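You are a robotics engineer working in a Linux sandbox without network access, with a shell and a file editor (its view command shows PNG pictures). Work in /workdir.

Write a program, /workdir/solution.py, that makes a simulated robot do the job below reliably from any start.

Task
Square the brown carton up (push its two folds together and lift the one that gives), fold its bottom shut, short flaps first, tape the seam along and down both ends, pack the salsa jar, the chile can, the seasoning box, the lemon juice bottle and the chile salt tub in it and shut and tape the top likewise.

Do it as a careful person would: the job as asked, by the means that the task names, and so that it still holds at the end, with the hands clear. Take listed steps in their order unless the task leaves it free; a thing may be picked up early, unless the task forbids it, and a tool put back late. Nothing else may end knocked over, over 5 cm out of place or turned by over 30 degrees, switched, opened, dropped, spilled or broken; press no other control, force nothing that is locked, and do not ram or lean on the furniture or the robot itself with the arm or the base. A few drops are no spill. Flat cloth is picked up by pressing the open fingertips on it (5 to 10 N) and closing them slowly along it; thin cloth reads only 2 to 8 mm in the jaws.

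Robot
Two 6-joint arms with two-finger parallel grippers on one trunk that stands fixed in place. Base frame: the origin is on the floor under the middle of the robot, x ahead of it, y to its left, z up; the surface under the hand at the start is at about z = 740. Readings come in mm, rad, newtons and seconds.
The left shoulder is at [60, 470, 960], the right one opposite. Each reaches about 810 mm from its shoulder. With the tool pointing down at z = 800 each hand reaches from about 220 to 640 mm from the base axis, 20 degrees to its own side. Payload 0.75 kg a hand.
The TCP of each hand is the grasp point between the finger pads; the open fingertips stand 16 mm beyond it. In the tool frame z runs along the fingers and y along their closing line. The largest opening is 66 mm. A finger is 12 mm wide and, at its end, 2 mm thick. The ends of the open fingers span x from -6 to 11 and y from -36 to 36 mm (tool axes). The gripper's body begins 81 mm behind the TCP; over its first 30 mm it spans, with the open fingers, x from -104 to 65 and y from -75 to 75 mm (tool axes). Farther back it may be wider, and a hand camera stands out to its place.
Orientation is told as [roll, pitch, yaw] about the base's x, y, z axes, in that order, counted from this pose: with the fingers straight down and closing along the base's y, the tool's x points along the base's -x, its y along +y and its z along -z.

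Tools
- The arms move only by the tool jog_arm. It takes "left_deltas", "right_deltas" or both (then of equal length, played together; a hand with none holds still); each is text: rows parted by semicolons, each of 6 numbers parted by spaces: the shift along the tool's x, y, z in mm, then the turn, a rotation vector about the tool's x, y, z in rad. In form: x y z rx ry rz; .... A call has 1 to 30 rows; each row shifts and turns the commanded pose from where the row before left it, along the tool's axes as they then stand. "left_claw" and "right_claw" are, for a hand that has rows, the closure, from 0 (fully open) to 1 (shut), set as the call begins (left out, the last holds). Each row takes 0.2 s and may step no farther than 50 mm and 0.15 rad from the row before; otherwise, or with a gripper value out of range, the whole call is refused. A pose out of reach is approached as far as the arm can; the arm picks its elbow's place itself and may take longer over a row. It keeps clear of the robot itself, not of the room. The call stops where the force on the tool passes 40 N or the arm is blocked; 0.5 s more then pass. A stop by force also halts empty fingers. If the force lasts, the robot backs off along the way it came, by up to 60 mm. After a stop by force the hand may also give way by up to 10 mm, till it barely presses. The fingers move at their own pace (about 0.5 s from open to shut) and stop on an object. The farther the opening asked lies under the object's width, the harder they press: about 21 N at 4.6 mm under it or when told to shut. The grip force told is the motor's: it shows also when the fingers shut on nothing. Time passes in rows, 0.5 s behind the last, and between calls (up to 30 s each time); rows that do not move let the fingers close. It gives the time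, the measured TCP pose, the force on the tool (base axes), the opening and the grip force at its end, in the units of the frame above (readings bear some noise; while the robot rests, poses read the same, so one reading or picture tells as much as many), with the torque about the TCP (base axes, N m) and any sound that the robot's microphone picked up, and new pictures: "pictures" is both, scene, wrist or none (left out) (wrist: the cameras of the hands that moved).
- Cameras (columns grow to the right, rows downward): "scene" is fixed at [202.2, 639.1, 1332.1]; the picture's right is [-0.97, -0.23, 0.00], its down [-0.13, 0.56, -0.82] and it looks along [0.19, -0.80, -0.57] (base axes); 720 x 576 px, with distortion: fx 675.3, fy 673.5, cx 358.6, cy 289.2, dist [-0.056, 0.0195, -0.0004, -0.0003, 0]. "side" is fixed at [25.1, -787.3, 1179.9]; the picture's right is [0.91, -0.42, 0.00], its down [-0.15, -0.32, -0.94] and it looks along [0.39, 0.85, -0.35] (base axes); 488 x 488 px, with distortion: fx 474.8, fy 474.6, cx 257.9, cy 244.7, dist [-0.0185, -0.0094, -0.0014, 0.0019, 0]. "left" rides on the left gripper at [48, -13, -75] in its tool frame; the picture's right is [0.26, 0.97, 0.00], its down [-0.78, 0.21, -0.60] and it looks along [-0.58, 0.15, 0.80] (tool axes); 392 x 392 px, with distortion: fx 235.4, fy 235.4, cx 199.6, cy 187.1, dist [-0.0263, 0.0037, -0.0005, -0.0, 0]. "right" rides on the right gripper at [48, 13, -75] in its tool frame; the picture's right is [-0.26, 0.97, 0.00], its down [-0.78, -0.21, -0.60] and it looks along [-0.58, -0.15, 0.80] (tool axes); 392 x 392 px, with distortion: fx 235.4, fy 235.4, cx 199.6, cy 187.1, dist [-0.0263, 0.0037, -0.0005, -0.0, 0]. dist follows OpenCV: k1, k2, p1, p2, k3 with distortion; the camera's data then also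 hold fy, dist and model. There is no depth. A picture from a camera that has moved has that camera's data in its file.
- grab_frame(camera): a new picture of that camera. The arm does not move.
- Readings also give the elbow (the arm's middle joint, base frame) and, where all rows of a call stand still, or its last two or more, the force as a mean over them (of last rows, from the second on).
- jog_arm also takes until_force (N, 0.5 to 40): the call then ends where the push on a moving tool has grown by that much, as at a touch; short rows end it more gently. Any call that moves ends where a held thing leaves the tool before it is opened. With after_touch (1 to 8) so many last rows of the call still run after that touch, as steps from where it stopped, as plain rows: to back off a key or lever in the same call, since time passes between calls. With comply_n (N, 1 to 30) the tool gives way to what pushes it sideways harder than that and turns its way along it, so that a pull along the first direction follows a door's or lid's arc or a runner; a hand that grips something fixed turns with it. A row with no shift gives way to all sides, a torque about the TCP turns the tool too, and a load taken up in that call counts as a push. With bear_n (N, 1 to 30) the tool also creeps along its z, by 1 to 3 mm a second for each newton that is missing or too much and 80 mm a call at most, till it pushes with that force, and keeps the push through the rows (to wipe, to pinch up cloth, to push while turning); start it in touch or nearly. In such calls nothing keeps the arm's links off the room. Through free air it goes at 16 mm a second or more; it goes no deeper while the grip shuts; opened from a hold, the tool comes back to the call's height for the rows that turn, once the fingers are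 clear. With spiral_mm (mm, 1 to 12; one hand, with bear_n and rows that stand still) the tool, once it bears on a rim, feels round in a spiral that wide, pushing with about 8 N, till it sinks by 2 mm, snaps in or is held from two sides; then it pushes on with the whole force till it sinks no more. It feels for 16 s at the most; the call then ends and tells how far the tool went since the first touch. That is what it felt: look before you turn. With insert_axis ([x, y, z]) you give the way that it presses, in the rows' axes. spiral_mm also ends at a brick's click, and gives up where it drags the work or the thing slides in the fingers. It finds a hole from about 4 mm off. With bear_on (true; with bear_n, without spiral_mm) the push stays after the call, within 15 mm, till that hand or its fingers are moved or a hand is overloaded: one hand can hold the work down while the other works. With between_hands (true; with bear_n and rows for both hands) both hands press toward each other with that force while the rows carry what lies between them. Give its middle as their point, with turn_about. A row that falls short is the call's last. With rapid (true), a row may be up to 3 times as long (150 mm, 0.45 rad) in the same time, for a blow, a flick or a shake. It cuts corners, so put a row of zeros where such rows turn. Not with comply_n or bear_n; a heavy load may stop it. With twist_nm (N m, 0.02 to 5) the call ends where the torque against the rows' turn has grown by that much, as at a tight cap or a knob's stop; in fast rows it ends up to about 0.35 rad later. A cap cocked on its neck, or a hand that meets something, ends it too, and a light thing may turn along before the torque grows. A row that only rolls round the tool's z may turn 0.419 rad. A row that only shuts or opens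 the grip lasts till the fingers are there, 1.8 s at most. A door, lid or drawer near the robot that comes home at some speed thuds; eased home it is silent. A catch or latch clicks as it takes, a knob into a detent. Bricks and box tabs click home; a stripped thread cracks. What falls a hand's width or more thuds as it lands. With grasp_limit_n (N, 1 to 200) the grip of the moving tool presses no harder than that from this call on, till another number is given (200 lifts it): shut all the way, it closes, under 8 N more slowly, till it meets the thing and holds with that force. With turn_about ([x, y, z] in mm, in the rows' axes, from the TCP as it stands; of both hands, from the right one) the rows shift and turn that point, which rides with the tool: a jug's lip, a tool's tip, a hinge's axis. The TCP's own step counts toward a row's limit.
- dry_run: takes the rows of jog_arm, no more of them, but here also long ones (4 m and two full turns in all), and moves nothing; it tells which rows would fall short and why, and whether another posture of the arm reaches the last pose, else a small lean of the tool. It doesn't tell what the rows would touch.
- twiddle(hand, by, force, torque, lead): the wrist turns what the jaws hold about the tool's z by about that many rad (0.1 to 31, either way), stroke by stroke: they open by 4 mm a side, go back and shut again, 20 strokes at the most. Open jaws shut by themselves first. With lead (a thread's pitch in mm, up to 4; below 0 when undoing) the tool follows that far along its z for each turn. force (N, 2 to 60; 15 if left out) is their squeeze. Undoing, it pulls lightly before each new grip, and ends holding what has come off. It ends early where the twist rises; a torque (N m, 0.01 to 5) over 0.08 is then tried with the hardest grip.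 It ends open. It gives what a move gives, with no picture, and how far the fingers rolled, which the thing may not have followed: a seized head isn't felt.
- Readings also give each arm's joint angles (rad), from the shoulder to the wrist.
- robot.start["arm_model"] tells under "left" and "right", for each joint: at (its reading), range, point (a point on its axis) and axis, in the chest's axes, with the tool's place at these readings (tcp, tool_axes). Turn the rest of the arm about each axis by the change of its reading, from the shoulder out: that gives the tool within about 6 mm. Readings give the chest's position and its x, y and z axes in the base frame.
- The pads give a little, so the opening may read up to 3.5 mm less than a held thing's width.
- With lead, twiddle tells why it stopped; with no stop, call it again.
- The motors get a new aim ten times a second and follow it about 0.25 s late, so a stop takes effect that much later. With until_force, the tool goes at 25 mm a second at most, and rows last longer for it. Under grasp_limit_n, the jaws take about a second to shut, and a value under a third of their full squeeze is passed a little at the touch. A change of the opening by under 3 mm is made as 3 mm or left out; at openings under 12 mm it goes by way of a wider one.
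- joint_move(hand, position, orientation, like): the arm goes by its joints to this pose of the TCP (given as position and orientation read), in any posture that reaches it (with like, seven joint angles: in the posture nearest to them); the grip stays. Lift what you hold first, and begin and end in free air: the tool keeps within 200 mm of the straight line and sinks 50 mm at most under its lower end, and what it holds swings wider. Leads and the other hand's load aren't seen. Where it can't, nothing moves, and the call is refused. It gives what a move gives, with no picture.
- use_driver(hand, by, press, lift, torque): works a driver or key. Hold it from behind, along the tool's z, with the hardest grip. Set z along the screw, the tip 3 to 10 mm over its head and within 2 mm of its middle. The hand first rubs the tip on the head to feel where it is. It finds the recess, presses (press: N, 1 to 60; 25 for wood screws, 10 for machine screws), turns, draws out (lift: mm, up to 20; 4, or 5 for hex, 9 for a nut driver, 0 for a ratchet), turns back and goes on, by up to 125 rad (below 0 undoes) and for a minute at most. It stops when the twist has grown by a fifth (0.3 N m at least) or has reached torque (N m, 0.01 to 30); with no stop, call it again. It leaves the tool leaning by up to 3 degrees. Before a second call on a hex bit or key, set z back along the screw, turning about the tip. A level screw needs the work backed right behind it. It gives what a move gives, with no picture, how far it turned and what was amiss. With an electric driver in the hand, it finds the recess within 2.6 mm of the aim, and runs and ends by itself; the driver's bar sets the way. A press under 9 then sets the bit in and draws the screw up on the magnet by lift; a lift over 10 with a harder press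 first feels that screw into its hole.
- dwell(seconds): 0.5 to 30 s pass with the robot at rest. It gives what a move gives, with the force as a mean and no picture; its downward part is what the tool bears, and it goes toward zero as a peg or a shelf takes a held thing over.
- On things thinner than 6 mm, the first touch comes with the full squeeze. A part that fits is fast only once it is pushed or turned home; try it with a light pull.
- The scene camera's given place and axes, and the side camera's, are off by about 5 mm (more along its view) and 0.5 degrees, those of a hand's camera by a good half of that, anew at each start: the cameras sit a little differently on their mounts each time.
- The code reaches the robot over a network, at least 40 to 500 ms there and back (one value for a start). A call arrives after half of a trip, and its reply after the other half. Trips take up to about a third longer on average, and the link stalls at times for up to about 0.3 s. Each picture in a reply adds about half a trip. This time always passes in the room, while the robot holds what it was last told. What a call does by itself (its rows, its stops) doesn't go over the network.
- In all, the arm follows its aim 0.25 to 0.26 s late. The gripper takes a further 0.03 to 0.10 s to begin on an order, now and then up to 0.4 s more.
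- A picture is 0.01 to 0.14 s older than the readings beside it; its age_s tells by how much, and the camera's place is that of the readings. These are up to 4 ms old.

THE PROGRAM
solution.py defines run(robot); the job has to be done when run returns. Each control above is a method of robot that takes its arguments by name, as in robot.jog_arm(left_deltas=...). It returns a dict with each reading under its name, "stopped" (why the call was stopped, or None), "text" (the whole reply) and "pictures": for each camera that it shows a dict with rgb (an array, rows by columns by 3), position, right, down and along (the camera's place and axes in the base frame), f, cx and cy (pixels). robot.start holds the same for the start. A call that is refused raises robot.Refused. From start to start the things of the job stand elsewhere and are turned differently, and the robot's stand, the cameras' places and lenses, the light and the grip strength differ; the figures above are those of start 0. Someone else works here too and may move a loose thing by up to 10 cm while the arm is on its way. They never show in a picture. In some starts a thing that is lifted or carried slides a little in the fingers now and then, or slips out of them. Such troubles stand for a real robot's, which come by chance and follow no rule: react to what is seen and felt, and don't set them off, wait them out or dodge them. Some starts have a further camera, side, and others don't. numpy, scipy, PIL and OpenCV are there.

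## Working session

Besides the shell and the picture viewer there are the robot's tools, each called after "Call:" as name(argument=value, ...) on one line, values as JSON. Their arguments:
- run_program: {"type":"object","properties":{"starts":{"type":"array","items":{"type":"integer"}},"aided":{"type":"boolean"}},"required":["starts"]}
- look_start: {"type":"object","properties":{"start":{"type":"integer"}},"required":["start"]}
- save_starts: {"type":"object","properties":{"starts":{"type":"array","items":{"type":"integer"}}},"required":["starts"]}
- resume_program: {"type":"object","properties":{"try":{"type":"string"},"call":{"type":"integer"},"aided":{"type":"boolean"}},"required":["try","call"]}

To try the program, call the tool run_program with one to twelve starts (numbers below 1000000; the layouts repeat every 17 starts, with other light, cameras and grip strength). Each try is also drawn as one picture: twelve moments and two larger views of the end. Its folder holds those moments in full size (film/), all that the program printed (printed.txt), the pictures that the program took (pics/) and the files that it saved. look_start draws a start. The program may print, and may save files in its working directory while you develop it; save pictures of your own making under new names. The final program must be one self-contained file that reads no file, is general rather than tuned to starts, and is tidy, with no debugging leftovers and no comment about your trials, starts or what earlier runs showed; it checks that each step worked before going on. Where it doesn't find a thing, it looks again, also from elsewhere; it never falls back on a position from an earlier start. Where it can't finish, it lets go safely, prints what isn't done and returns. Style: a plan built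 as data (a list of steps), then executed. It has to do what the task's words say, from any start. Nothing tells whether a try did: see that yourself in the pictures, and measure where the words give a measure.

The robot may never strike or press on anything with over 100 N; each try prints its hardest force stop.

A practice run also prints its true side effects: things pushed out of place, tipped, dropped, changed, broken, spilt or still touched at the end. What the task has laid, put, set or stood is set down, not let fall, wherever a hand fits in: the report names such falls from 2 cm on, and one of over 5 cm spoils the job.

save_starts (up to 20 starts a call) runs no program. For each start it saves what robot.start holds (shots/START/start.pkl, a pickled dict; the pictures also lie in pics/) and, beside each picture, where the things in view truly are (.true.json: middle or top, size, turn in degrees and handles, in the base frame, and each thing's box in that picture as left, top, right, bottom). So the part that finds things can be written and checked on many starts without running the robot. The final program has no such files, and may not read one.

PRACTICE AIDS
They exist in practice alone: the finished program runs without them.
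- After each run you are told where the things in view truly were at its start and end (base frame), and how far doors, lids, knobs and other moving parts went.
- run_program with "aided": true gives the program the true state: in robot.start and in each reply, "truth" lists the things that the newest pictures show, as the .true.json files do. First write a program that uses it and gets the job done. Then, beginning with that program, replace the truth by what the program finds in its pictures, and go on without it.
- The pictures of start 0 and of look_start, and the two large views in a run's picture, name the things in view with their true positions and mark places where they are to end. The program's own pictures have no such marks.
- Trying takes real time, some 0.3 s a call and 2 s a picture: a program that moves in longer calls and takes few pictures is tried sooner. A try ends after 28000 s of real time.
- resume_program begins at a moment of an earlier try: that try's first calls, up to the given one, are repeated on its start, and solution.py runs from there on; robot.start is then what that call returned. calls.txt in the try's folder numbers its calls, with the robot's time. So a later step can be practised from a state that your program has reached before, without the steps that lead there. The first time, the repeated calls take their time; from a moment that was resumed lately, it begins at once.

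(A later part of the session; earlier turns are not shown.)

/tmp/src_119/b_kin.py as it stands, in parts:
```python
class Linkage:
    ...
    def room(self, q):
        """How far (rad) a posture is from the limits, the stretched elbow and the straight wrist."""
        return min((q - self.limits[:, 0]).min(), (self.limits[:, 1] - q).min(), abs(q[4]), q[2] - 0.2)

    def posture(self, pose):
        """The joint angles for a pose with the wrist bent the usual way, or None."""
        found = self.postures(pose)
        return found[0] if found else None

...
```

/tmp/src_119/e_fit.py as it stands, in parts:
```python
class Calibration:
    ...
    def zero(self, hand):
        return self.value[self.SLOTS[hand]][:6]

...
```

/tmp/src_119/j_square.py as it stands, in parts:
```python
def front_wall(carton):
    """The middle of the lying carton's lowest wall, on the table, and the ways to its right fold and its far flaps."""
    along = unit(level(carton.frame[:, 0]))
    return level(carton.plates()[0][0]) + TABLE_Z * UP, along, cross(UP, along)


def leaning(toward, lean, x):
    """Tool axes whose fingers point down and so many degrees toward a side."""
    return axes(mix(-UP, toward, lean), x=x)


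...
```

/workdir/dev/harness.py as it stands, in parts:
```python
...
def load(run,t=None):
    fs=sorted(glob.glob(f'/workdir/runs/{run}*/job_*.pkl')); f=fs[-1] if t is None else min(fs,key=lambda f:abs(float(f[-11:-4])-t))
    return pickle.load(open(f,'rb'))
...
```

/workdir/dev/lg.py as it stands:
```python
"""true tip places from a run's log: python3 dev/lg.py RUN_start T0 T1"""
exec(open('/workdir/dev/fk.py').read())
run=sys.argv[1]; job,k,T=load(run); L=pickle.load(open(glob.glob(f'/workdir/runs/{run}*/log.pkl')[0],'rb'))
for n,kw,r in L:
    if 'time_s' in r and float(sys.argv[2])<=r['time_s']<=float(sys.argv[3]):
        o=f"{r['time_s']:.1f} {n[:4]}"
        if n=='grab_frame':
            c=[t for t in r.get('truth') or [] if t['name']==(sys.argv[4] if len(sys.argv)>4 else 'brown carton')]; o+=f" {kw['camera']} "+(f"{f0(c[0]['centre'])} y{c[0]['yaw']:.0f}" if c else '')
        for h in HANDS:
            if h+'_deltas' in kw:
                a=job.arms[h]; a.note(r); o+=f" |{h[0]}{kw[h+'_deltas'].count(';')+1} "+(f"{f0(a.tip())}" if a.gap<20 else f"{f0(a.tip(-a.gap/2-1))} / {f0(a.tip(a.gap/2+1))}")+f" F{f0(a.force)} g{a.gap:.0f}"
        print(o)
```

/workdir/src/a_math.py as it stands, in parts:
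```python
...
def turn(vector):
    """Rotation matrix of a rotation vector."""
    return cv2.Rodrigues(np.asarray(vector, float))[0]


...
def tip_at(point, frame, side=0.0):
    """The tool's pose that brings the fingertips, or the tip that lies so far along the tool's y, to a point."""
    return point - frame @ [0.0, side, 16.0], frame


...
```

View /workdir/runs/127_start34/film.png

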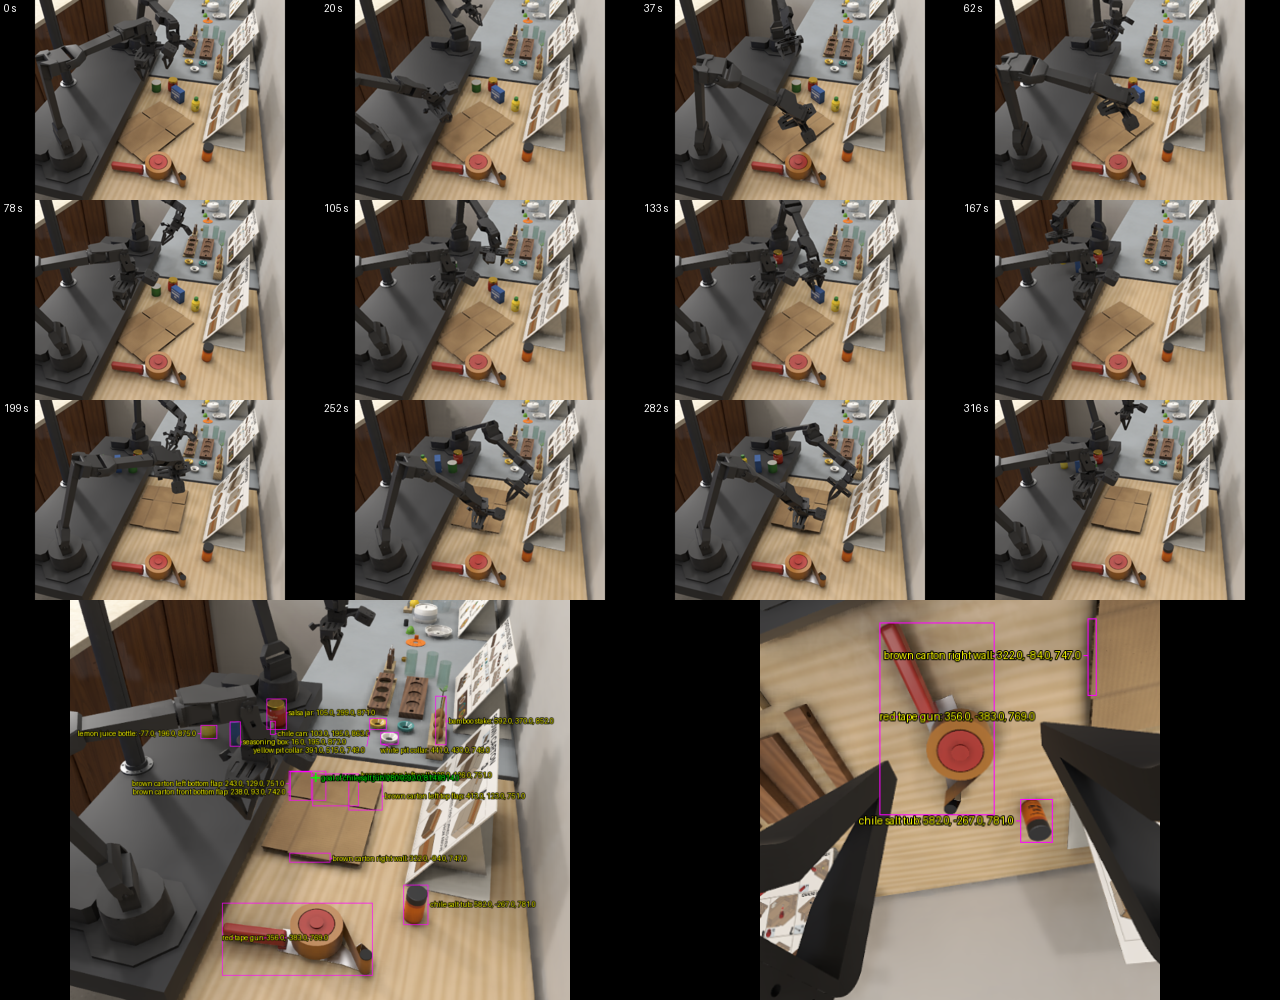

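```bash
cd /workdir; cat src/h_job.py; grep -n "site" src/*.py; cat > /tmp/z.py <<'E'
exec(open('/workdir/dev/fk.py').read())
for d in sorted(glob.glob('/workdir/runs/12[1-7]_start*')):
    try: job,k,T=load(d.split('/')[-1])
    except Exception as e: continue
    print(d[-11:],[np.round(job.rig.calibration.zero(h)*1000).astype(int).tolist() for h in HANDS], job.site)
E
timeout 100 python3 /tmp/z.py
```

```text
class Job:
    """What is known of the things on the table, and the rig that works on them."""

    def __init__(self, robot):
        self.rig = Rig(robot)
        self.arms = self.rig.arms
        self.carton, self.gun, self.groceries = None, tape_gun(), {thing.name: thing for thing in groceries()}
        self.pictures, self.site, self.gun_home = [], None, None
        self.taped_end, self.strip_unchecked = 0, False

    def views(self, pictures):
        return [(picture, self.rig.calibration.camera(picture)) for picture in pictures]

    def look(self, station):
        """Pictures by the hands of a station."""
        self.rig.travel(station, claw={hand: 66 for hand in station})
        return [self.rig.picture(hand) for hand in station]

    def rest(self, *hands):
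        self.rig.travel({hand: rest_pose(hand) for hand in hands or HANDS})

    def note(self, thing):
        self.rig.things[thing.name] = thing.blocks()

    def believe(self, carton):
        self.carton = carton
        self.rig.things['carton'] = carton.blocks()

    def accept(self, fit):
        """Believe a fit of the carton if it is good; tells whether it is."""
        good = fit.score() > 0.42 and fit.counts.sum() > 60
        if good:
            self.believe(fit.carton)
        return good

    def viewpoint(self, hand, at, distance=290.0, azimuths=(60, 90, 120), elevations=(55, 68), sides=range(0, 360, 45)):
        """A pose near the present one from which a hand's camera sees a point; azimuths count toward its side.

        The sides tell where on the hand the camera is; at 180 the picture stands upright.
        """
        rig, found = self.rig, []
        for azimuth, elevation, side in itertools.product(azimuths, elevations, sides):
            pose = view_pose(hand, at + distance * mix(heading(-SIDE[hand] * azimuth), UP, elevation), at, heading(side - SIDE[hand] * azimuth))
            if rig.posture(hand, pose, 0.15) is not None:
                found.append((rig.effort(hand, pose), pose))
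        for _, pose in sorted(found, key=lambda one: one[0]):
            if rig.workable(hand, [pose], but=()) > 30:
                return pose
        raise Trouble(f'the {hand} hand cannot get a view')

    def locate(self, pictures, angles, reach, guess=None):
        """The fit of the carton to pictures; `angles` gives the range of each angle that is not known."""
        views, carton = self.views(pictures), guess or self.carton
        if reach > 40:
            carton = search(views, carton, reach, 56, 8.0)[0]
        for attempt in range(2):
            if attempt == 0 and reach:
                carton = search(views, carton, min(reach, 24), 10, 4.0)[0]
            for name, (low, high) in angles.items():
                carton = scan(views, carton, name, np.arange(low, high + 1, 3.0 if name == 'walls' else 4.0))
            fit = Fit(self.rig.calibration, pictures, carton, {'x': 10, 'y': 10, 'yaw': 4, **dict.fromkeys(angles, 6)}).refine()
            carton = fit.carton
            if not angles:
                break
        return fit

    def observe(self, angles=None, hands=HANDS, reach=24, distances=(290, 350), **where):
        """Look at the carton with the hands' cameras and bring what is believed of it up to date."""
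        angles, pictures = angles or {}, []
        for distance, reach in zip(distances, (reach, 130)):
            pictures += self.look({hand: self.viewpoint(hand, self.carton.middle, distance, **where) for hand in hands})
            pictures += [self.rig.picture(camera) for camera in self.rig.fixed_cameras if reach > 40]
            fit = self.locate(pictures, angles, reach)
            if self.accept(fit):
                return fit
        raise Trouble('the carton is not where it should be')

    def floor_under(self, place):
        """The height of what a thing would rest on at a place."""
        along, up, across = np.abs((level(place) + self.carton.middle[2] * UP - self.carton.middle) @ self.carton.frame)
        if place[0] < LEDGE.middle[0] + LEDGE.half[0] + 8:
            return LEDGE_Z
        if self.carton.angles['walls'] < 20 and along < 175 and up < 120:
            return TABLE_Z + 10
        return FLOOR_Z if self.carton.frame[2, 1] > 0.5 and along < LONG / 2 and across < SHORT / 2 else TABLE_Z

    def likeliest(self, shapes, pictures, floors, taken, enough):
        """Of the shapes that a thing may have, the one that fits some pictures best, or None."""
        found = [(shape.score * shape.shown ** 0.7, shape, shape.foot, shape.yaw) for shape in shapes for floor in floors
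                 if shape.find(self.views(pictures), floor, taken=taken, enough=enough)
                 and abs(self.floor_under(shape.foot) - floor) < 20]
        if not found:
            return None
        _, shape, shape.foot, shape.yaw = max(found, key=lambda one: one[0])
        return shape

    def sights(self, at, *azimuths, elevations=(55, 68)):
        """Pictures of a place by the nearer hand, one from each of some sides that it can get to."""
        hand, pictures = 'left' if at[1] > -20 else 'right', []
        self.rest(OTHER[hand])
        for azimuth in azimuths:
            with contextlib.suppress(Trouble):
                pictures += self.look({hand: self.viewpoint(hand, at, 290, (azimuth - 30, azimuth, azimuth + 30), elevations)})
        return pictures

    def seek(self, shapes, near=None):
        """Look for a thing from ever more places, and then closely; returns which of some shapes it has."""
        name = shapes[0].name
        taken = [block for other in [self.gun, *self.groceries.values()] if other.name != name
                 for block in self.rig.things.get(other.name, [])]
        spots = [(430, 200), (560, 200), (280, 280), (100, 260), (430, -150), (560, -150), (300, -330), (100, -260), self.carton.middle[:2]]
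        for at in ([] if near is None else [near]) + [np.array([*spot, self.floor_under([*spot, 0])]) for spot in spots]:
            pictures = self.sights(at, 90) + [self.rig.picture(camera) for camera in self.rig.fixed_cameras]
            shape = self.likeliest(shapes, pictures, (TABLE_Z, LEDGE_Z), taken, 0.25)
            if shape:
                foot, floor = shape.foot, self.floor_under(shape.foot)
                inside = floor == FLOOR_Z
                pictures = self.sights(foot + 30 * UP, 40, 140, elevations=(72, 82) if inside else (50, 62))
                shape = self.likeliest(shapes, pictures, [floor], taken, 0.3 if inside else 0.4)
                if shape and norm(shape.foot - foot) < 200:
                    for other in shapes:
                        self.rig.things.pop(other.name, None)
                    self.note(shape)
                    return shape
                taken.append(Block(foot, (20, 20, 50)))
        raise Trouble(f'the {name} was not found')


def mirrored(hand, place, at, side):
    """A view that is given for the left hand, for either hand."""
    flip = np.array([1, -SIDE[hand], 1])
    return view_pose(hand, place * flip, np.array([*at, TABLE_Z]) * flip, heading(side) * flip)


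def balance_colours(job):
    """Take each camera's colour cast from how it shows the flat carton."""
    points = job.carton.middle + Block((0, 0, 0), (150, 100, 5)).skin(20) @ job.carton.frame.T
    for camera, cast in job.rig.casts.items():
        tones = [np.empty((0, 3))]
        for picture, pose in job.views(picture for picture in job.pictures if picture.camera == camera):
            pixels, depth = picture.project(points, pose)
            tones.append(picture.sample(picture.tones, pixels[None])[0][picture.shows(pixels, depth)])
        if len(np.vstack(tones)) > 60:
            cast[:] = np.clip(np.median(np.vstack(tones), axis=0)[1:] - [0.24, 0.38], -0.08, 0.08)


def find_flat_carton(job, pictures):
    """The best fit of the flat carton to pictures whose cameras may be some degrees off."""
    guesses = [search([view], flat_carton((350, -60), -90), (130, 200), 48, 8.0) for view in job.views(pictures)]
    guesses.sort(key=lambda guess: -sum(score for other, score in guesses + [guess] if norm(other.middle - guess[0].middle) < 45))
    fits = []
    for guess, _ in guesses[:3]:
        fits.append(Fit(job.rig.calibration, job.pictures, guess, {'x': 25, 'y': 25, 'yaw': 5}).from_afar())
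        if fits[-1].score() > 0.5:
            break
    return max(fits, key=Fit.score)


def survey(job):
    """Look over the table, find the flat carton, and learn from its edges what the readings are off by."""
    rig = job.rig
    rig.things['unknown'] = [Block((450, 0, TABLE_Z), (300, 500, 90)), Block((700, 0, 900), (90, 500, 200))]
    for hand in HANDS:
        rig.anchor(hand)
    job.pictures = job.look({hand: mirrored(hand, (330, 300, 1040), (540, 170), 0) for hand in HANDS})
    over = job.look({hand: mirrored(hand, (250, 170, 1090), (420, 40), 0) for hand in HANDS})
    over += job.look({hand: mirrored(hand, (230, 360, 1070), (370, at), 0) for hand, at in (('left', 200), ('right', 290))})
    fixed = [rig.picture(camera) for camera in rig.fixed_cameras]
    job.pictures += over + fixed
    fit = find_flat_carton(job, over[:2] + fixed)
    require(fit.score() > 0.35, 'the flat carton was not found')
    middle = fit.carton.middle
    for hand in HANDS[::-1]:
        flip = np.array([1, -SIDE[hand], 1])
        for place, side in (((30, 90, 170), 45), ((-90, 90, 170), 0), ((-90, 100, 160), 135), ((30, 90, 160), 225), ((-90, 260, 240), 270)):
            pose = view_pose(hand, np.maximum(middle, (310, -np.inf, 0)) + place * flip, middle, heading(side) * flip)
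            if (rig.workable(hand, [pose], but=(), room=0.12) or 0) > 20:
                with contextlib.suppress(Trouble):
                    job.pictures += job.look({hand: pose})
    fit = Fit(rig.calibration, job.pictures, fit.carton, {'x': 25, 'y': 25, 'yaw': 5}).from_afar()
    require(fit.score() > 0.45, 'the edges of the flat carton do not fit')
    fit.keep()
    job.believe(fit.carton)
    balance_colours(job)


def find_things(job):
    """Find the tape gun and the groceries."""
    views, taken = job.views(job.pictures), []
    for thing in [job.gun, *job.groceries.values()]:
        if not thing.find(views[:8] if thing is job.gun else views, taken=taken):
            job.seek([thing])
        job.note(thing)
        taken += thing.blocks()
    behind = max(thing.foot[0] for thing in job.groceries.values())
    job.rig.things['unknown'] = [Block((behind + 150, 0, 960), (70, 500, 130)), Block((behind + 130, 0, 800), (70, 500, 60))]
    roll = job.gun.blocks()[1].middle
    job.site = np.array([302.0, np.clip(roll[1] + 410, 95, 140), TABLE_Z])
    job.gun_home, job.pictures = (job.gun.foot, job.gun.yaw), []
src/h_job.py:8:        self.pictures, self.site, self.gun_home = [], None, None
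src/h_job.py:198:    job.site = np.array([302.0, np.clip(roll[1] + 410, 95, 140), TABLE_Z])
src/i_carry.py:135:    start, end = job.carton, flat_carton(job.site + 70 * heading(-90), -90)
src/i_carry.py:138:    return sweep + [Block(job.site + [0, -60, 0], (140, 280, 100)), Block(job.site + [160, 0, 0], (85, 95, 100))]
src/j_square.py:25:        if abs(middle[0] - job.site[0] - 3) < 9 + attempt and abs(middle[1] - job.site[1]) < 18 and abs(swing) < 4 + attempt:
src/j_square.py:31:        way = [pressing(middle + (job.site - middle) * k, heading(bearing(along) + swing * k), 10) for k in (0.33, 0.67, 1)]
src/k_fold.py:68:    """Cage the standing carton by two opposite corners and lead it to the bench, turning it and bending its walls.
src/y_recover.py:52:    if job.site is None:
121_start13 [[-5, -5, 1, 41, -7, 24], [-7, -1, 3, 8, 26, -40]] [302. 140. 740.]
121_start14 [[12, 7, -13, -32, 20, 61], [13, 0, 6, -12, -23, -46]] [302.  95. 740.]
121_start15 [[2, -3, 0, -2, 3, 67], [-5, -2, 0, 18, 7, -14]] [302.  95. 740.]
121_start16 [[23, 7, -5, -40, -18, -27], [-5, -7, 15, 3, 1, -66]] [302.  95. 740.]
/122_start1 [[20, 8, -6, -51, 37, -48], [14, 1, -1, -48, 48, 40]] [302.  95. 740.]
/123_start1 [[21, 8, -6, -51, 36, -47], [13, 1, -1, -48, 48, 39]] [302.  95. 740.]
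/124_start1 [[21, 7, -5, -51, 37, -47], [14, 1, -2, -48, 48, 40]] [302.  95. 740.]
125_start18 [[21, 10, -7, -49, 38, -50], [22, 5, -3, -49, 49, 46]] [302.  95. 740.]
125_start19 [[-15, -8, 10, 47, 9, 11], [14, 0, 6, -49, 4, 34]] [302.  136.2 740. ]
125_start20 [[-22, 1, -9, 37, 37, 10], [10, -4, 3, -3, -27, -31]] [302. 140. 740.]
125_start21 [[14, 6, -6, -27, 5, -30], [7, -2, 5, -19, 1, 71]] [302.  95. 740.]
127_start34 [[-22, -2, 4, 63, -5, -31], [5, -5, 0, -11, 2, 76]] [302.  95. 740.]
127_start35 [[22, 8, -5, -50, 37, -50], [18, 1, -1, -47, 47, 48]] [302.  95. 740.]
127_start36 [[-14, -3, 5, 47, 12, 14], [19, 0, 8, -48, 3, 42]] [302.  138.3 740. ]
127_start51 [[-22, 1, 1, 62, -5, -33], [0, -4, 3, -13, 1, 76]] [302.  95. 740.]
```

```bash
cd /workdir; cat runs/127_start51/full.txt | sed -n '/== 7/,$p' | cut -c1-200; cat src/i_carry.py
```

```text
== 7 (22s) 245.9 t=246 C 240,-23,864 y-90 t90 a=73
   b 236,-23,864 y-90 a=74 
fold the short bottom flaps
  L100 t=252 C 240,-23,864 y-90 t90 a=73 |l tip 244,70,887 d2,0,1 F-3,7,3 g54 |r tip 363,-156,885 d-0,-0,2 F1,-0,3 g54
  L101 t=257 C 238,-5,864 y-88 t90 a=94 |l tip 251,84,888 d1,2,-0 F1,-10,-5 g54 |r tip 371,-86,878 d2,-1,9 F14,8,-4 g53
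  L102 t=259 C 238,-1,864 y-86 t90 a=90 |l tip 216,118,944 d-2,1,-2 F2,-9,-2 g54 |r tip 408,-119,934 d1,-1,8 F2,1,-5 g53
  L167 t=272 C 238,2,864 y-86 t90 a=88 LB=119 RB=122 |l tip 303,92,874 d1,4,-6 F1,-3,7 g66 |r tip 320,-88,871 d-3,-3,-3 F1,0,7 g66
  L169 t=273 C 235,3,864 y-86 t90 a=88 LB=130 RB=133 |l tip 301,96,871 d3,5,-2 F8,-14,-1 g55 |r tip 317,-90,867 d1,-6,1 F7,12,-3 g55
  L169 t=274 C 233,4,864 y-86 t90 a=88 LB=141 RB=145 |l tip 299,100,869 d5,7,-1 F6,-14,-2 g43 |r tip 314,-94,867 d4,-8,2 F6,12,-3 g42
  L169 t=276 C 233,3,867 y-86 t90 a=88 LB=156 RB=160 |l tip 298,104,870 d5,8,-2 F7,-14,-5 g30 |r tip 314,-99,867 d5,-9,2 F7,12,-6 g30
  L170 t=277 C 236,5,864 y-86 t90 a=88 LB=125 RB=123 |l tip 305,96,869 d-1,0,-1 F-6,8,1 g66 |r tip 320,-88,871 d-3,-3,-2 F-5,-6,2 g66
  L171 t=280 C 235,5,864 y-86 t90 a=87 LB=83 RB=85 |l tip 305,92,995 d-0,0,3 F1,-1,-7 g66 |r tip 317,-86,994 d0,-2,4 F1,2,-6 g66
== 8 (36s) 281.8 t=282 C 235,5,864 y-86 t90 a=87 LB=83 RB=85
   b 235,4,864 y-86 a=88 LB=81 RB=84
  L219 t=289 C 235,5,864 y-86 t90 a=87 LB=83 RB=85 |l tip 230,77,968 d0,-2,3 F-4,7,1 g50 |r tip 385,-64,972 d-2,0,-2 F-8,-6,1 g50
  L221 t=296 C 237,5,864 y-87 t90 a=90 BB=28 FB=29 LB=85 RB=85 |l tip 259,78,962 d-2,-2,2 F9,-6,-0 g2 |r tip 359,-64,966 d-2,-1,-2 F-6,-4,1 g2
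  L223 t=299 C 237,6,864 y-87 t90 a=89 BB=22 FB=21 LB=84 RB=85 |l tip 270,136,997 d-1,-1,3 F8,-7,-3 g30 |r tip 346,-125,1001 d-1,1,-1 F7,6,-2 g30
== 9 (20s) 302.0 t=302 C 237,6,864 y-87 t90 a=89 BB=22 FB=21 LB=84 RB=85
   b 238,6,864 y-87 a=88 BB=21 FB=20 LB=81 RB=84
def grasps(thing, foot, yaw, leans, tilt=0):
    """Poses that hold an upright thing from above. A lean above 0 has the camera low; a tilt has one finger low."""
    closings = (yaw + 90, yaw - 90) if thing.period else range(0, 360, 20)
    return [(foot + (thing.height - thing.depth) * UP - 16 * bool(thing.period) * heading(closing + 90),
             axes(mix(-UP, -heading(closing + 90), lean), y=heading(closing)) @ about(0, rad(tilt)))
            for closing in closings for lean in leans]


def sighting(pose):
    """The pose short of a grasp from which the hand's camera sees the whole thing."""
    return shifted(raised(pose, 25.0), np.array([25.0, 0, -70, 0, 0.22, 0]))


def beside(job, thing):
    """What a hand that takes a thing need not keep clear of."""
    return thing.name, 'table', 'carton' if job.carton.angles['walls'] < 20 else 'table'


def best_grasp(job, thing, hands=HANDS, leans=(-48, -40, -32, -22, -11, 0, 11, 22, 35, 48), tilts=((0,), (-9, 9), (-15, 15))):
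    """The hand and pose that take a thing with the most room around, and that room; None if it is out of reach."""
    rig, found = job.rig, []
    hands = [hand for hand in hands if thing.foot[2] != LEDGE_Z or SIDE[hand] * thing.foot[1] < 60]
    for some in tilts:
        poses = [pose for tilt in some for pose in grasps(thing, thing.foot, thing.yaw, leans, tilt)]
        for hand, pose in itertools.product(hands, poses):
            if rig.posture(hand, pose, 0.15) is not None:
                room = rig.workable(hand, [sighting(pose), backed(pose, 48), pose, raised(pose, 60)], but=beside(job, thing), room=0.12)
                cost = 1.5 * rig.effort(hand, pose) + 20 * (1 + pose[1][2, 2]) + 4 * (SIDE[hand] * thing.foot[1] > 0)
                found += [] if room is None else [(min(room, 16) - cost, hand, pose, room)]
        if found:
            return max(found, key=lambda one: one[0])[1:]
    return None


def sighted(job, thing, hand, pose):
    """Look at a thing last thing before a grasp. Gives the grasp corrected, or None if the thing is not as it was."""
    before, yaw = thing.foot, thing.yaw
    if norm(job.arms[OTHER[hand]].pose[0] - pose[0]) < 300:
        job.rest(OTHER[hand])
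    if not thing.find(job.views(job.look({hand: sighting(pose)})), before[2], near=before):
        return None
    job.note(thing)
    swing = wrap(thing.yaw - yaw, thing.period or 360)
    if norm(thing.foot - before) > 12 or abs(swing) > 12:
        return None
    return thing.foot + about(2, rad(swing)) @ (pose[0] - before), about(2, rad(swing)) @ pose[1]


def gripped(job, thing, hand, pose):
    """Close a hand on a thing; tells whether it holds it."""
    rig, arm = job.rig, job.arms[hand]
    rig.go({hand: backed(pose, 48)})
    rig.settle(hand, within=1.5)
    rig.go({hand: pose}, step=14)
    rig.claw({hand: 0}, rows=3, grasp_limit_n=thing.squeeze)
    if abs(arm.gap - thing.grip + 2) > 7:
        rig.go({hand: pose}, {hand: pose}, {hand: backed(pose, 90)}, claw={hand: 66})
        return False
    place, frame = arm.pose
    frame = axes(cross(frame[:, 0], cross(UP, frame[:, 0]) * np.sign(frame[:, 1] @ cross(UP, frame[:, 0]))), x=frame[:, 0])
    thing.hold = (thing.foot - place) @ frame, frame.T @ about(2, rad(thing.yaw))
    arm.carry([solid.moved(*thing.hold) for solid in thing.solids])
    del rig.things[thing.name]
    return True


def pick(job, thing, choose):
    """Take a thing in the grasp that `choose` gives. Returns the hand."""
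    for attempt in range(5):
        choice = choose()
        require(choice, f'the {thing.name} is out of reach')
        pose = sighted(job, thing, *choice[:2])
        if pose and gripped(job, thing, choice[0], pose):
            return choice[0]
        if pose or thing.score < 0.55:
            find_again(job, thing)
    raise Trouble(f'the {thing.name} could not be taken')


def carried_to(thing, foot, yaw):
    """The tool's pose that stands a held thing upright at a place."""
    frame = about(2, rad(yaw)) @ thing.hold[1].T
    return foot - frame @ thing.hold[0], frame


def check_hold(job, hand, thing):
    """Make sure that a hand still has a thing; one that has slipped out is taken to be under the hand."""
    arm = job.arms[hand]
    if arm.gap < thing.grip - 14:
        thing.foot = level(arm.pose[0]) + job.floor_under(arm.pose[0]) * UP
        arm.carry([])
        raise Trouble(f'the {thing.name} has slipped out of the hand')


def lift(job, hand, thing):
    job.rig.shift({hand: 30.0}, step=12)
    check_hold(job, hand, thing)


def lowest(hand, pose, way=UP):
    """How low an open hand reaches, or how far against some other way."""
    return ((pose[0] + hand_points(hand, 66.0) @ pose[1].T) @ way).min()


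def put(job, hand, thing, foot, yaw, gap=66.0, away=None):
    """Set a held thing down from just above its place, and leave it."""
    rig, pose = job.rig, carried_to(thing, foot, yaw)
    rig.go({hand: raised(pose, 22.0)}, step=22)
    rig.go({hand: pose}, step=3, push={hand: -2.0 * UP}, until_force=14)
    rig.go({hand: job.arms[hand].target}, claw={hand: gap})
    thing.foot, thing.yaw = foot, yaw
    job.arms[hand].carry([])
    rig.go({hand: away or backed(pose, 70)}, step=25, grasp_limit_n=200)
    job.note(thing)


def parking_place(job, hand, thing):
    """A free place on the ledge beside the robot and the yaw that a held thing is to have there, or None."""
    rig, found = job.rig, []
    others = [other.foot for other in job.groceries.values() if other.name != thing.name]
    for x, y, swing in itertools.product((105, 15, -75), range(190, 331, 35), range(-180, 180, 30)):
        foot = np.array([x, -SIDE[hand] * y, LEDGE_Z])
        pose = carried_to(thing, foot, thing.yaw + swing)
        if all(norm(level(foot - other)) > 88 for other in others) and rig.posture(hand, pose, 0.2) is not None:
            found.append((rig.effort(hand, pose) + abs(x - 105) / 200, foot, thing.yaw + swing, pose))
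    for _, foot, yaw, pose in sorted(found, key=lambda one: one[0]):
        room = rig.workable(hand, [raised(pose, 30.0), pose, backed(pose, 70)], but=('ledge',), room=0.15)
        if (room or 0) > 12 and lowest(hand, pose) > LEDGE_Z + 1:
            return foot, yaw
    return None


def work_space(job):
    """Blocks that the carton and the hands will pass through."""
    start, end = job.carton, flat_carton(job.site + 70 * heading(-90), -90)
    sweep = [Block(start.middle + (end.middle - start.middle) * k, (190, 140, 50),
                   about(2, rad(-90 + (1 - k) * wrap(bearing(start.frame[:, 0]) + 90)))) for k in np.linspace(0, 1, 5)]
    return sweep + [Block(job.site + [0, -60, 0], (140, 280, 100)), Block(job.site + [160, 0, 0], (85, 95, 100))]


def set_aside(job, hand, *shapes):
    """Carry a thing that a hand has taken to the ledge, and leave it in the first of some shapes for which there is room."""
    lift(job, hand, shapes[0])
    for shape in shapes:
        place = parking_place(job, hand, shape)
        if place:
            job.rig.travel({hand: raised(carried_to(shape, *place), 30.0)}, pace=0.85)
            check_hold(job, hand, shapes[0])
            put(job, hand, shape, *place)
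            shapes[0].foot = shape.foot
            return
    raise Trouble(f'there is no room to put the {shapes[0].name} aside')


def park(job, thing):
    set_aside(job, pick(job, thing, lambda: best_grasp(job, thing)), thing)


def clear_table(job):
    """Put the groceries that stand in the way on the ledge."""
    space = work_space(job)
    for attempt in range(9):
        options = {thing: best_grasp(job, thing) for thing in job.groceries.values() if thing.foot[2] < LEDGE_Z
                   and min(block.distance(part.skin(12)).min() for block in space for part in thing.blocks()) < 0}
        if not options:
            return
        park(job, max(options, key=lambda one: min(options[one][2], 14) - one.foot[0] / 200 if options[one] else -99))
    raise Trouble('the table could not be cleared')
```

```bash
cd /workdir; cat src/b_kin.py | sed -n 1,110p; cat > /tmp/z.py <<'E'
exec(open('/workdir/dev/fk.py').read())
job,k,T=load('127_start34',198.8); rig=job.rig; arm=job.arms['left']
middle,along,far=front_wall(job.carton); print(middle,along)
frame = turn(rad(-25) * far) @ leaning(-far, 29, -along)
print(arm.linkage.__dict__.keys())
for dx in (-15,-8,0,8,15):
  for name,off in (('press',121*far+5*UP),('up',121*far+22*UP),('away',151*far+55*UP),('first',106*far+45*UP)):
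    q=arm.linkage.posture(tip_at(middle+dx*AHEAD+12*along+off,frame))
    print(dx,name,None if q is None else (np.round(q-rig.calibration.zero('left'),2).tolist(),round(arm.linkage.room(q-rig.calibration.zero('left')),3)))
E
timeout 100 python3 /tmp/z.py; python3 dev/lg.py 127_start34 200 260
```

```text
class Linkage:
    """Geometry of one arm: waist, shoulder, elbow, forearm roll, wrist pitch and wrist roll."""
    UPPER = np.array([59.55, 0.0, 300.0])
    FORE = 300.0
    HAND = 199.8
    FLANGE = np.array([[0.0, 0.0, 1.0], [0.0, 1.0, 0.0], [-1.0, 0.0, 0.0]])
    JOINTS = [0, 1, 3, 4, 5, 6]

    def __init__(self, hand, start):
        model = start['arm_model'][hand]
        self.side = SIDE[hand]
        self.shoulder = np.array(model['point'][1]) + np.round(start['chest position'])
        self.limits = np.array(model['range'])[self.JOINTS]

    def links(self, q):
        """Elbow, wrist, TCP and tool axes."""
        upper = about(2, self.side * q[0]) @ about(1, q[1])
        elbow = self.shoulder + upper @ self.UPPER
        fore = upper @ about(1, q[2] - np.pi / 2)
        wrist = elbow + fore[:, 0] * self.FORE
        tool = fore @ about(0, self.side * q[3]) @ about(1, q[4]) @ about(0, self.side * q[5]) @ self.FLANGE
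        return elbow, wrist, wrist + tool[:, 2] * self.HAND, tool

    def pose(self, q):
        return self.links(q)[2:]

    def postures(self, pose):
        """The joint angles that give a pose, whatever the limits: none, or one for each way of the wrist."""
        w = pose[0] - self.HAND * pose[1][:, 2] - self.shoulder
        span, upper = norm(w), norm(self.UPPER)
        if not 120 < span < upper + self.FORE - 0.5:
            return []
        slope = np.arctan2(np.hypot(w[0], w[1]), w[2])
        first = slope - np.arccos((upper ** 2 + span ** 2 - self.FORE ** 2) / (2 * upper * span))
        second = slope + np.arccos((self.FORE ** 2 + span ** 2 - upper ** 2) / (2 * self.FORE * span))
        waist, lift = np.arctan2(w[1], w[0]), first - np.arctan2(self.UPPER[0], self.UPPER[2])
        m = (about(2, waist) @ about(1, second - np.pi / 2)).T @ pose[1] @ self.FLANGE.T
        return [np.array([self.side * waist, lift, second - lift, self.side * np.arctan2(s * m[1, 0], -s * m[2, 0]),
                          s * np.arccos(np.clip(m[0, 0], -1, 1)), self.side * np.arctan2(s * m[0, 1], s * m[0, 2])])
                for s in (1, -1)]

    def nearest(self, pose, q):
        """The joint angles for a pose that lie nearest to q, or None."""
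        found = [q + wrap(other - q, 2 * np.pi) for other in self.postures(pose)]
        return min(found, key=lambda other: np.abs(other - q).sum()) if found else None

    def room(self, q):
        """How far (rad) a posture is from the limits, the stretched elbow and the straight wrist."""
        return min((q - self.limits[:, 0]).min(), (self.limits[:, 1] - q).min(), abs(q[4]), q[2] - 0.2)

    def posture(self, pose):
        """The joint angles for a pose with the wrist bent the usual way, or None."""
        found = self.postures(pose)
        return found[0] if found else None

    def jacobian(self, q, point):
        """How a point given in the tool's axes moves with each joint (mm per rad)."""
        places = [place + frame @ point for place, frame in map(self.pose, [q, *(q + np.eye(6) * 1e-5)])]
        return (np.array(places[1:]) - places[0]).T / 1e-5


def finger_points(gap, side, backs=(0, 60, 85), across=(-1, 1)):
    """Points that span one finger, in the tool's axes."""
    return np.array([(x * min(6 + 0.38 * back, 28), side * (gap / 2 + y), 16 - back) for back in backs for x in across
                     for y in (0.1 * min(back, 60), 2 + 0.42 * min(back, 60))])


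PALM = {hand: [Block((0, 0, -80.5), (22, 75, 11.5)), Block((54.5, 13 * SIDE[hand], -77.5), (10.5, 10, 11.5)),
               Block((-67, 0, -109), (45, 33, 20)), Block((0, 0, -161), (35, 32, 69))] for hand in HANDS}
PALM_POINTS = {hand: np.vstack([block.skin(16) for block in PALM[hand]]) for hand in HANDS}


def hand_points(hand, gap):
    """Points all over a hand, in the tool's axes."""
    return np.vstack([finger_points(gap, side, range(0, 85, 7), (-1, 0, 1)) for side in (-1, 1)] + [PALM_POINTS[hand]])
[312.9  94.4 740. ] [ 0. -1.  0.]
dict_keys(['side', 'shoulder', 'limits'])
-15 press ([0.61, 1.06, 1.0, 0.57, 1.38, -1.28], np.float64(0.164))
-15 up ([0.61, 1.02, 1.01, 0.56, 1.4, -1.27], np.float64(0.199))
-15 away ([0.58, 1.08, 0.77, 0.54, 1.56, -1.19], np.float64(0.14))
-15 first ([0.62, 0.93, 1.11, 0.57, 1.38, -1.26], np.float64(0.291))
-8 press ([0.6, 1.08, 0.95, 0.56, 1.4, -1.27], np.float64(0.14))
-8 up ([0.6, 1.05, 0.96, 0.56, 1.42, -1.26], np.float64(0.175))
-8 away ([0.57, 1.12, 0.7, 0.54, 1.6, -1.17], np.float64(0.104))
-8 first ([0.62, 0.95, 1.07, 0.56, 1.41, -1.26], np.float64(0.269))
0 press ([0.59, 1.11, 0.88, 0.55, 1.43, -1.26], np.float64(0.11))
0 up ([0.59, 1.08, 0.89, 0.55, 1.45, -1.25], np.float64(0.145))
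0 away ([0.57, 1.17, 0.59, 0.54, 1.64, -1.15], np.float64(0.054))
0 first ([0.61, 0.98, 1.01, 0.56, 1.43, -1.25], np.float64(0.243))
8 press ([0.59, 1.14, 0.82, 0.55, 1.47, -1.25], np.float64(0.077))
8 up ([0.59, 1.11, 0.83, 0.55, 1.49, -1.23], np.float64(0.112))
8 away ([0.56, 1.24, 0.46, 0.54, 1.7, -1.11], np.float64(-0.013))
8 first ([0.6, 1.01, 0.95, 0.55, 1.46, -1.23], np.float64(0.215))
15 press ([0.58, 1.18, 0.75, 0.55, 1.5, -1.23], np.float64(0.045))
15 up ([0.58, 1.14, 0.76, 0.55, 1.52, -1.22], np.float64(0.08))
15 away None
15 first ([0.59, 1.03, 0.9, 0.55, 1.49, -1.22], np.float64(0.188))
201.4 jog_ |r7 350,-163,785 / 350,-101,814 F1,1,4 g66
203.8 jog_ |l9 420,84,783 F-16,10,3 g0
205.0 jog_ |l3 424,81,760 F-14,10,5 g0
206.5 jog_ |l4 426,80,754 F-15,11,21 g0
207.6 jog_ |l2 434,82,760 F-17,12,4 g0
208.9 jog_ |l4 436,80,753 F-17,13,22 g0
210.0 jog_ |l2 436,82,754 F9,-7,-8 g0
211.4 jog_ |l4 440,79,753 F-15,13,22 g0
212.3 jog_ |l2 438,82,754 F4,-3,-6 g0
213.7 jog_ |l4 442,80,752 F-18,14,22 g0
214.7 jog_ |l2 442,82,756 F-4,1,-5 g0
216.1 jog_ |l4 444,82,746 F-13,10,14 g0
216.8 jog_ |l1 445,81,747 F-8,7,18 g0
218.1 jog_ |r3 350,-165,746 / 349,-104,775 F2,1,4 g66
219.9 jog_ |r6 352,-157,741 / 355,-95,769 F-12,-21,16 g66
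224.5 jog_ |r20 352,-111,824 / 353,-48,851 F-1,-4,-6 g66
227.7 jog_ |r13 346,-178,774 / 347,-116,802 F6,6,-7 g66
230.3 jog_ |l10 460,95,837 F15,-10,-5 g0
232.7 jog_ |r9 347,-193,873 / 347,-131,900 F0,1,-7 g66
235.3 jog_ |l10 270,328,1047 F7,-6,5 g0
236.1 join
237.9 jog_ |r6 270,-367,1045 / 271,-300,1044 F1,2,-4 g66
238.7 join
240.6 jog_ |l5 207,157,1028 / 223,213,994 F6,-6,4 g66 |r5 310,-184,990 / 311,-131,1032 F-6,-4,0 g66
247.7 jog_ |r5 352,-170,781 / 354,-109,810 F2,1,3 g66
249.9 jog_ |l8 430,79,779 F-17,12,3 g0
251.1 jog_ |l3 435,74,761 F-17,12,5 g0
252.4 jog_ |l4 438,73,754 F-16,14,21 g0
253.5 jog_ |l2 443,75,759 F6,-4,1 g0
255.1 jog_ |l4 444,73,753 F-6,7,20 g0
256.1 jog_ |l2 445,76,756 F7,-5,-6 g0
258.2 jog_ |l7 444,77,816 F3,-2,-7 g0
```

```bash
cd /workdir; cat src/y_recover.py; cat src/o_shut.py; cat src/m_turn.py; grep -n "^== [5-9] " runs/127_start{51,35,36}/full.txt; for s in 51 35 36; do grep -h "L169" runs/127_start$s/full.txt | tail -1; done
```

```text
def let_go(job, hand):
    """Lower whatever a hand grips until it rests, open the fingers and draw the hand back."""
    rig, arm = job.rig, job.arms[hand]
    if arm.grip > 4 and arm.gap > 1.5:
        lowest = arm.points(arm.joints, arm.gap)[:, 2].min()
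        for depth in np.linspace(lowest - TABLE_Z, 0, 5)[:-1]:
            if rig.joint_path(hand, line(arm.target, raised(arm.pose, -depth))):
                rig.go({hand: raised(arm.pose, -depth)}, step=5, until_force=8)
                break
        rig.claw({hand: min(arm.gap + 25, 66)})
    arm.carry([])
    for back, up in ((35, 70), (35, 30), (0, 70), (35, 0), (0, 30)):
        way = [backed(arm.pose, back), raised(backed(arm.pose, back), float(up))]
        if arm.pose[0][2] < 1000 and rig.joint_path(hand, line(arm.target, way[0]) + line(*way)):
            rig.go(*[{hand: pose} for pose in way], step=12, grasp_limit_n=200)
            return


def free_hand(job, hand):
    """Put away what a hand carries."""
    for thing in [job.gun, *job.groceries.values()]:
        if job.arms[hand].cargo and thing.name not in job.rig.things:
            check_hold(job, hand, thing)
            lay_gun(job) if thing is job.gun else set_aside(job, hand, thing)


def withdraw(job):
    """Get both hands empty and clear of the work, as far as can be."""
    for hand in sorted(HANDS, key=lambda hand: bool(job.arms[hand].cargo)):
        for action in (free_hand, let_go):
            with contextlib.suppress(Trouble, job.rig.robot.Refused):
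                action(job, hand)
    for hand in sorted(HANDS, key=lambda hand: SIDE[hand] * job.arms[hand].pose[0][1], reverse=True):
        with contextlib.suppress(Trouble, job.rig.robot.Refused):
            job.rest(hand)
            job.rig.anchor(hand)


def loose_angles(carton):
    """The angles of the carton that can change by mishap, with their ranges."""
    if abs(carton.frame[2, 1]) < 0.5:
        return {'walls': (2, 100)}
    _, along, far = standing(carton)
    if min(carton.angles[flap] for flap in upper_flaps(carton, far)) > 80:
        return {}
    walls = {'walls': (54, 104)} if carton.frame[2, 1] < 0 else {}
    return {**walls, **dict.fromkeys(upper_flaps(carton, far), (-28, 80)), **dict.fromkeys(upper_flaps(carton, along), (-60, 100))}


def take_stock(job, before):
    """Find again what a step that went wrong may have moved; the carton may still be as it was before the step."""
    if job.site is None:
        return
    job.rig.things['carton'] += before.blocks()
    pictures = [job.rig.picture(camera) for camera in job.rig.fixed_cameras]
    pictures += job.look({hand: job.viewpoint(hand, job.carton.middle, 340) for hand in HANDS})
    fits = [job.locate(pictures, loose_angles(guess), 130, guess) for guess in (before, job.carton)]
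    require(job.accept(max(fits, key=Fit.score)), 'the carton was not found again')
    for thing in [job.gun, *job.groceries.values()]:
        if thing.name not in job.rig.things:
            try:
                find_again(job, thing)
            except Trouble as trouble:
                print(f'Trouble in taking stock: {trouble}')
                withdraw(job)
def fold_short_top_flaps(job):
    """Fold the spread short flaps in, down to the groceries; they spring half way back."""
    rig = job.rig
    for attempt in range(3):
        centre(job)
        carton = job.carton
        flaps = upper_flaps(carton, standing(carton)[1])
        way = [(-78, 28), (-45, 34), (-15, 53), (25, 50), (42, 33), (50, 8), (50, -3), (50, -3), (50, 8), (40, 100)]
        rig.travel(tucking(carton, -85, 75, 32, 0), claw=dict.fromkeys(HANDS, 0), within=4)
        rig.go(*[tucking(carton, *point, 32, 0) for point in way], step=11)
        job.believe(carton.set(dict.fromkeys(flaps, 38.0)))
        job.observe(dict.fromkeys(flaps, (-50, 90)))
        if min(job.carton.angles[flap] for flap in flaps) > 22:
            return
    raise Trouble('the short top flaps do not stay folded')


def forking(carton, inward, height, across, roll, gap=66.0, finger=-1):
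    """Both hands astride the far long flap, the outer finger rolled up by so many degrees over the inner one.

    The inner (-1) or outer (1) fingertips lie so far inside the short walls, over their hinges and inside the far wall.
    """
    middle, along, far = standing(carton)
    station = {}
    for hand, side in SIDE.items():
        flat = leaning(-side * along, 55, UP)
        frame = axes(flat[:, 2], x=mix(flat[:, 0], -far, roll))
        point = middle + side * (105 - inward) * along + (49 + height) * UP + (70 - across) * far
        station[hand] = tip_at(point, frame, finger * (gap / 2 + 1) * np.sign(frame[:, 1] @ far))
    return station


def fork_far_flap(job):
    """Hold each short flap down with one finger while the other finger folds the far long flap over it."""
    rig = job.rig
    for attempt in range(3):
        centre(job)
        carton, flaps = job.carton, long_flaps(job.carton)
        shorts, far = upper_flaps(carton, standing(carton)[1]), standing(carton)[2]
        rig.travel(forking(carton, 5, 82, 51, 8), claw=dict.fromkeys(HANDS, 66), within=2.5)
        rig.go(forking(carton, 20, 42, 51, 8), forking(carton, 30, 22, 51, 8), step=12)
        for roll, gap in ((12, 66), (38, 66), (58, 66), (63, 55), (66, 45), (67, 35)):
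            rig.go(forking(carton, 34, 1, 52, roll, gap), step=7, claw=dict.fromkeys(HANDS, gap), push=dict.fromkeys(HANDS, -7.0 * UP))
        for angle, roll, gap in ((58, 48, 45), (61, 30, 55), (70, 12, 55), (81, 8, 55), (90, 5, 55), (90, 5, 55)):
            rig.go(forking(carton, 50, 7 + 47 * np.cos(rad(angle)), 47 * np.sin(rad(angle)), roll, gap, 1), step=7,
                   claw=dict.fromkeys(HANDS, gap), push=dict.fromkeys(HANDS, -6.0 * mix(far, UP, angle)))
        rig.go(forking(carton, 45, 48, 30, 5, 55, 1), forking(carton, 20, 105, 20, 5, 55, 1), step=12)
        job.believe(carton.set({**dict.fromkeys(shorts, 86.0), flaps['right']: 44.0}))
        job.observe({**dict.fromkeys(shorts, (30, 92)), **dict.fromkeys(flaps.values(), (-12, 70))})
        if job.carton.angles[flaps['right']] > 33:
            return
    raise Trouble('the far top flap could not be folded over the short ones')
def clasping(point, along, roll, off):
    """A grip on the carton's short walls: the right fingertips are a pivot, the left ones have rolled it so far."""
    far = cross(UP, along)
    return {'left': tip_at(point - (109 + off) * along, axes(along, x=-mix(far, -UP, roll))),
            'right': tip_at(point + (110 + off) * along, leaning(-along, 66, -far))}


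def turn_over(job):
    """Clasp the empty carton between both hands, roll it half a turn and set it down on its bottom."""
    rig, right = job.rig, heading(-90)
    goal = BENCH + (TABLE_Z + 57.0) * UP
    for attempt in range(3):
        centre(job)
        carton, (middle, along, _) = job.carton, standing(job.carton)
        first, last = middle - 34 * UP, goal + 34 * UP
        squeeze = {hand: -5.0 * SIDE[hand] * along for hand in HANDS}
        rig.travel(clasping(first + 45 * UP, along, 0, 32), claw={'left': 40, 'right': 0})
        rig.go(clasping(first, along, 0, 12), step=14)
        rig.settle(*HANDS, within=2.5)
        rig.go(clasping(first, along, 0, -7), step=5, push=squeeze)
        way = [clasping(level(first + (last - first) * k / 6) + 890 * UP, unit(along + (right - along) * k / 6), 30 * k, -7) for k in range(7)]
        rig.go(*way, clasping(last + 14 * UP, right, 180, -7), step=12, swing=0.1, push=squeeze)
        rig.go(clasping(last - 4 * UP, right, 180, -7), step=5, push=squeeze)
        rig.go(clasping(last, right, 180, 16), clasping(last + 70 * UP, right, 180, 40), step=14)
        job.believe(Carton(goal, turn(np.pi * right) @ about(2, rad(-90 - bearing(along))) @ carton.frame, carton.angles))
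        job.observe(dict.fromkeys(FLAPS[4:], (-12, 12)))
        if job.carton.frame[2, 1] > 0.9:
            return
    raise Trouble('the carton could not be turned over')
runs/127_start51/full.txt:10:== 5 (20s) 200.1 t=200 C 323,110,742 y-89 t0 a=39
runs/127_start51/full.txt:12:== 6 (24s) 224.0 t=224 C 325,132,742 y-90 t0 a=78
runs/127_start51/full.txt:14:== 7 (22s) 245.9 t=246 C 240,-23,864 y-90 t90 a=73
runs/127_start51/full.txt:26:== 8 (36s) 281.8 t=282 C 235,5,864 y-86 t90 a=87 LB=83 RB=85
runs/127_start51/full.txt:31:== 9 (20s) 302.0 t=302 C 237,6,864 y-87 t90 a=89 BB=22 FB=21 LB=84 RB=85
runs/127_start35/full.txt:10:== 5 (22s) 193.5 t=194 a=41
runs/127_start35/full.txt:12:== 6 (26s) 219.0 t=219 C 328,140,742 y-86 t0 a=80
runs/127_start35/full.txt:14:== 7 (22s) 240.7 t=241 C 248,-18,864 y-90 t90 a=74
runs/127_start35/full.txt:26:== 8 (36s) 277.1 t=277 C 247,0,864 y-87 t90 a=88 LB=85 RB=87
runs/127_start35/full.txt:31:== 9 (20s) 297.1 t=297 C 243,-1,864 y-88 t90 a=88 BB=22 FB=22 LB=86 RB=87
runs/127_start36/full.txt:9:== 5 (22s) 179.5 t=180 C 327,156,742 y-91 t0 a=39
runs/127_start36/full.txt:11:== 6 (24s) 203.4 t=203 C 330,178,742 y-90 t0 a=79
runs/127_start36/full.txt:13:== 7 (22s) 225.8 t=226 C 247,-17,864 y-90 t90 a=72
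runs/127_start36/full.txt:25:== 8 (36s) 262.2 t=262 C 242,9,864 y-89 t90 a=88 LB=86 RB=84
runs/127_start36/full.txt:30:== 9 (20s) 281.9 t=282 C 244,11,864 y-90 t90 a=88 BB=21 FB=20 LB=86 RB=85
  L169 t=276 C 233,3,867 y-86 t90 a=88 LB=156 RB=160 |l tip 298,104,870 d5,8,-2 F7,-14,-5 g30 |r tip 314,-99,867 d5,-9,2 F7,12,-6 g30
  L169 t=271 C 246,1,864 y-87 t90 a=88 LB=156 RB=161 |l tip 304,104,868 d5,8,1 F6,-12,-5 g30 |r tip 314,-102,868 d5,-5,1 F7,14,-4 g30
  L169 t=256 C 237,7,867 y-89 t90 a=89 LB=162 RB=161 |l tip 304,107,865 d6,5,4 F8,-15,-5 g30 |r tip 306,-98,869 d6,-9,-0 F8,14,-4 g30
```

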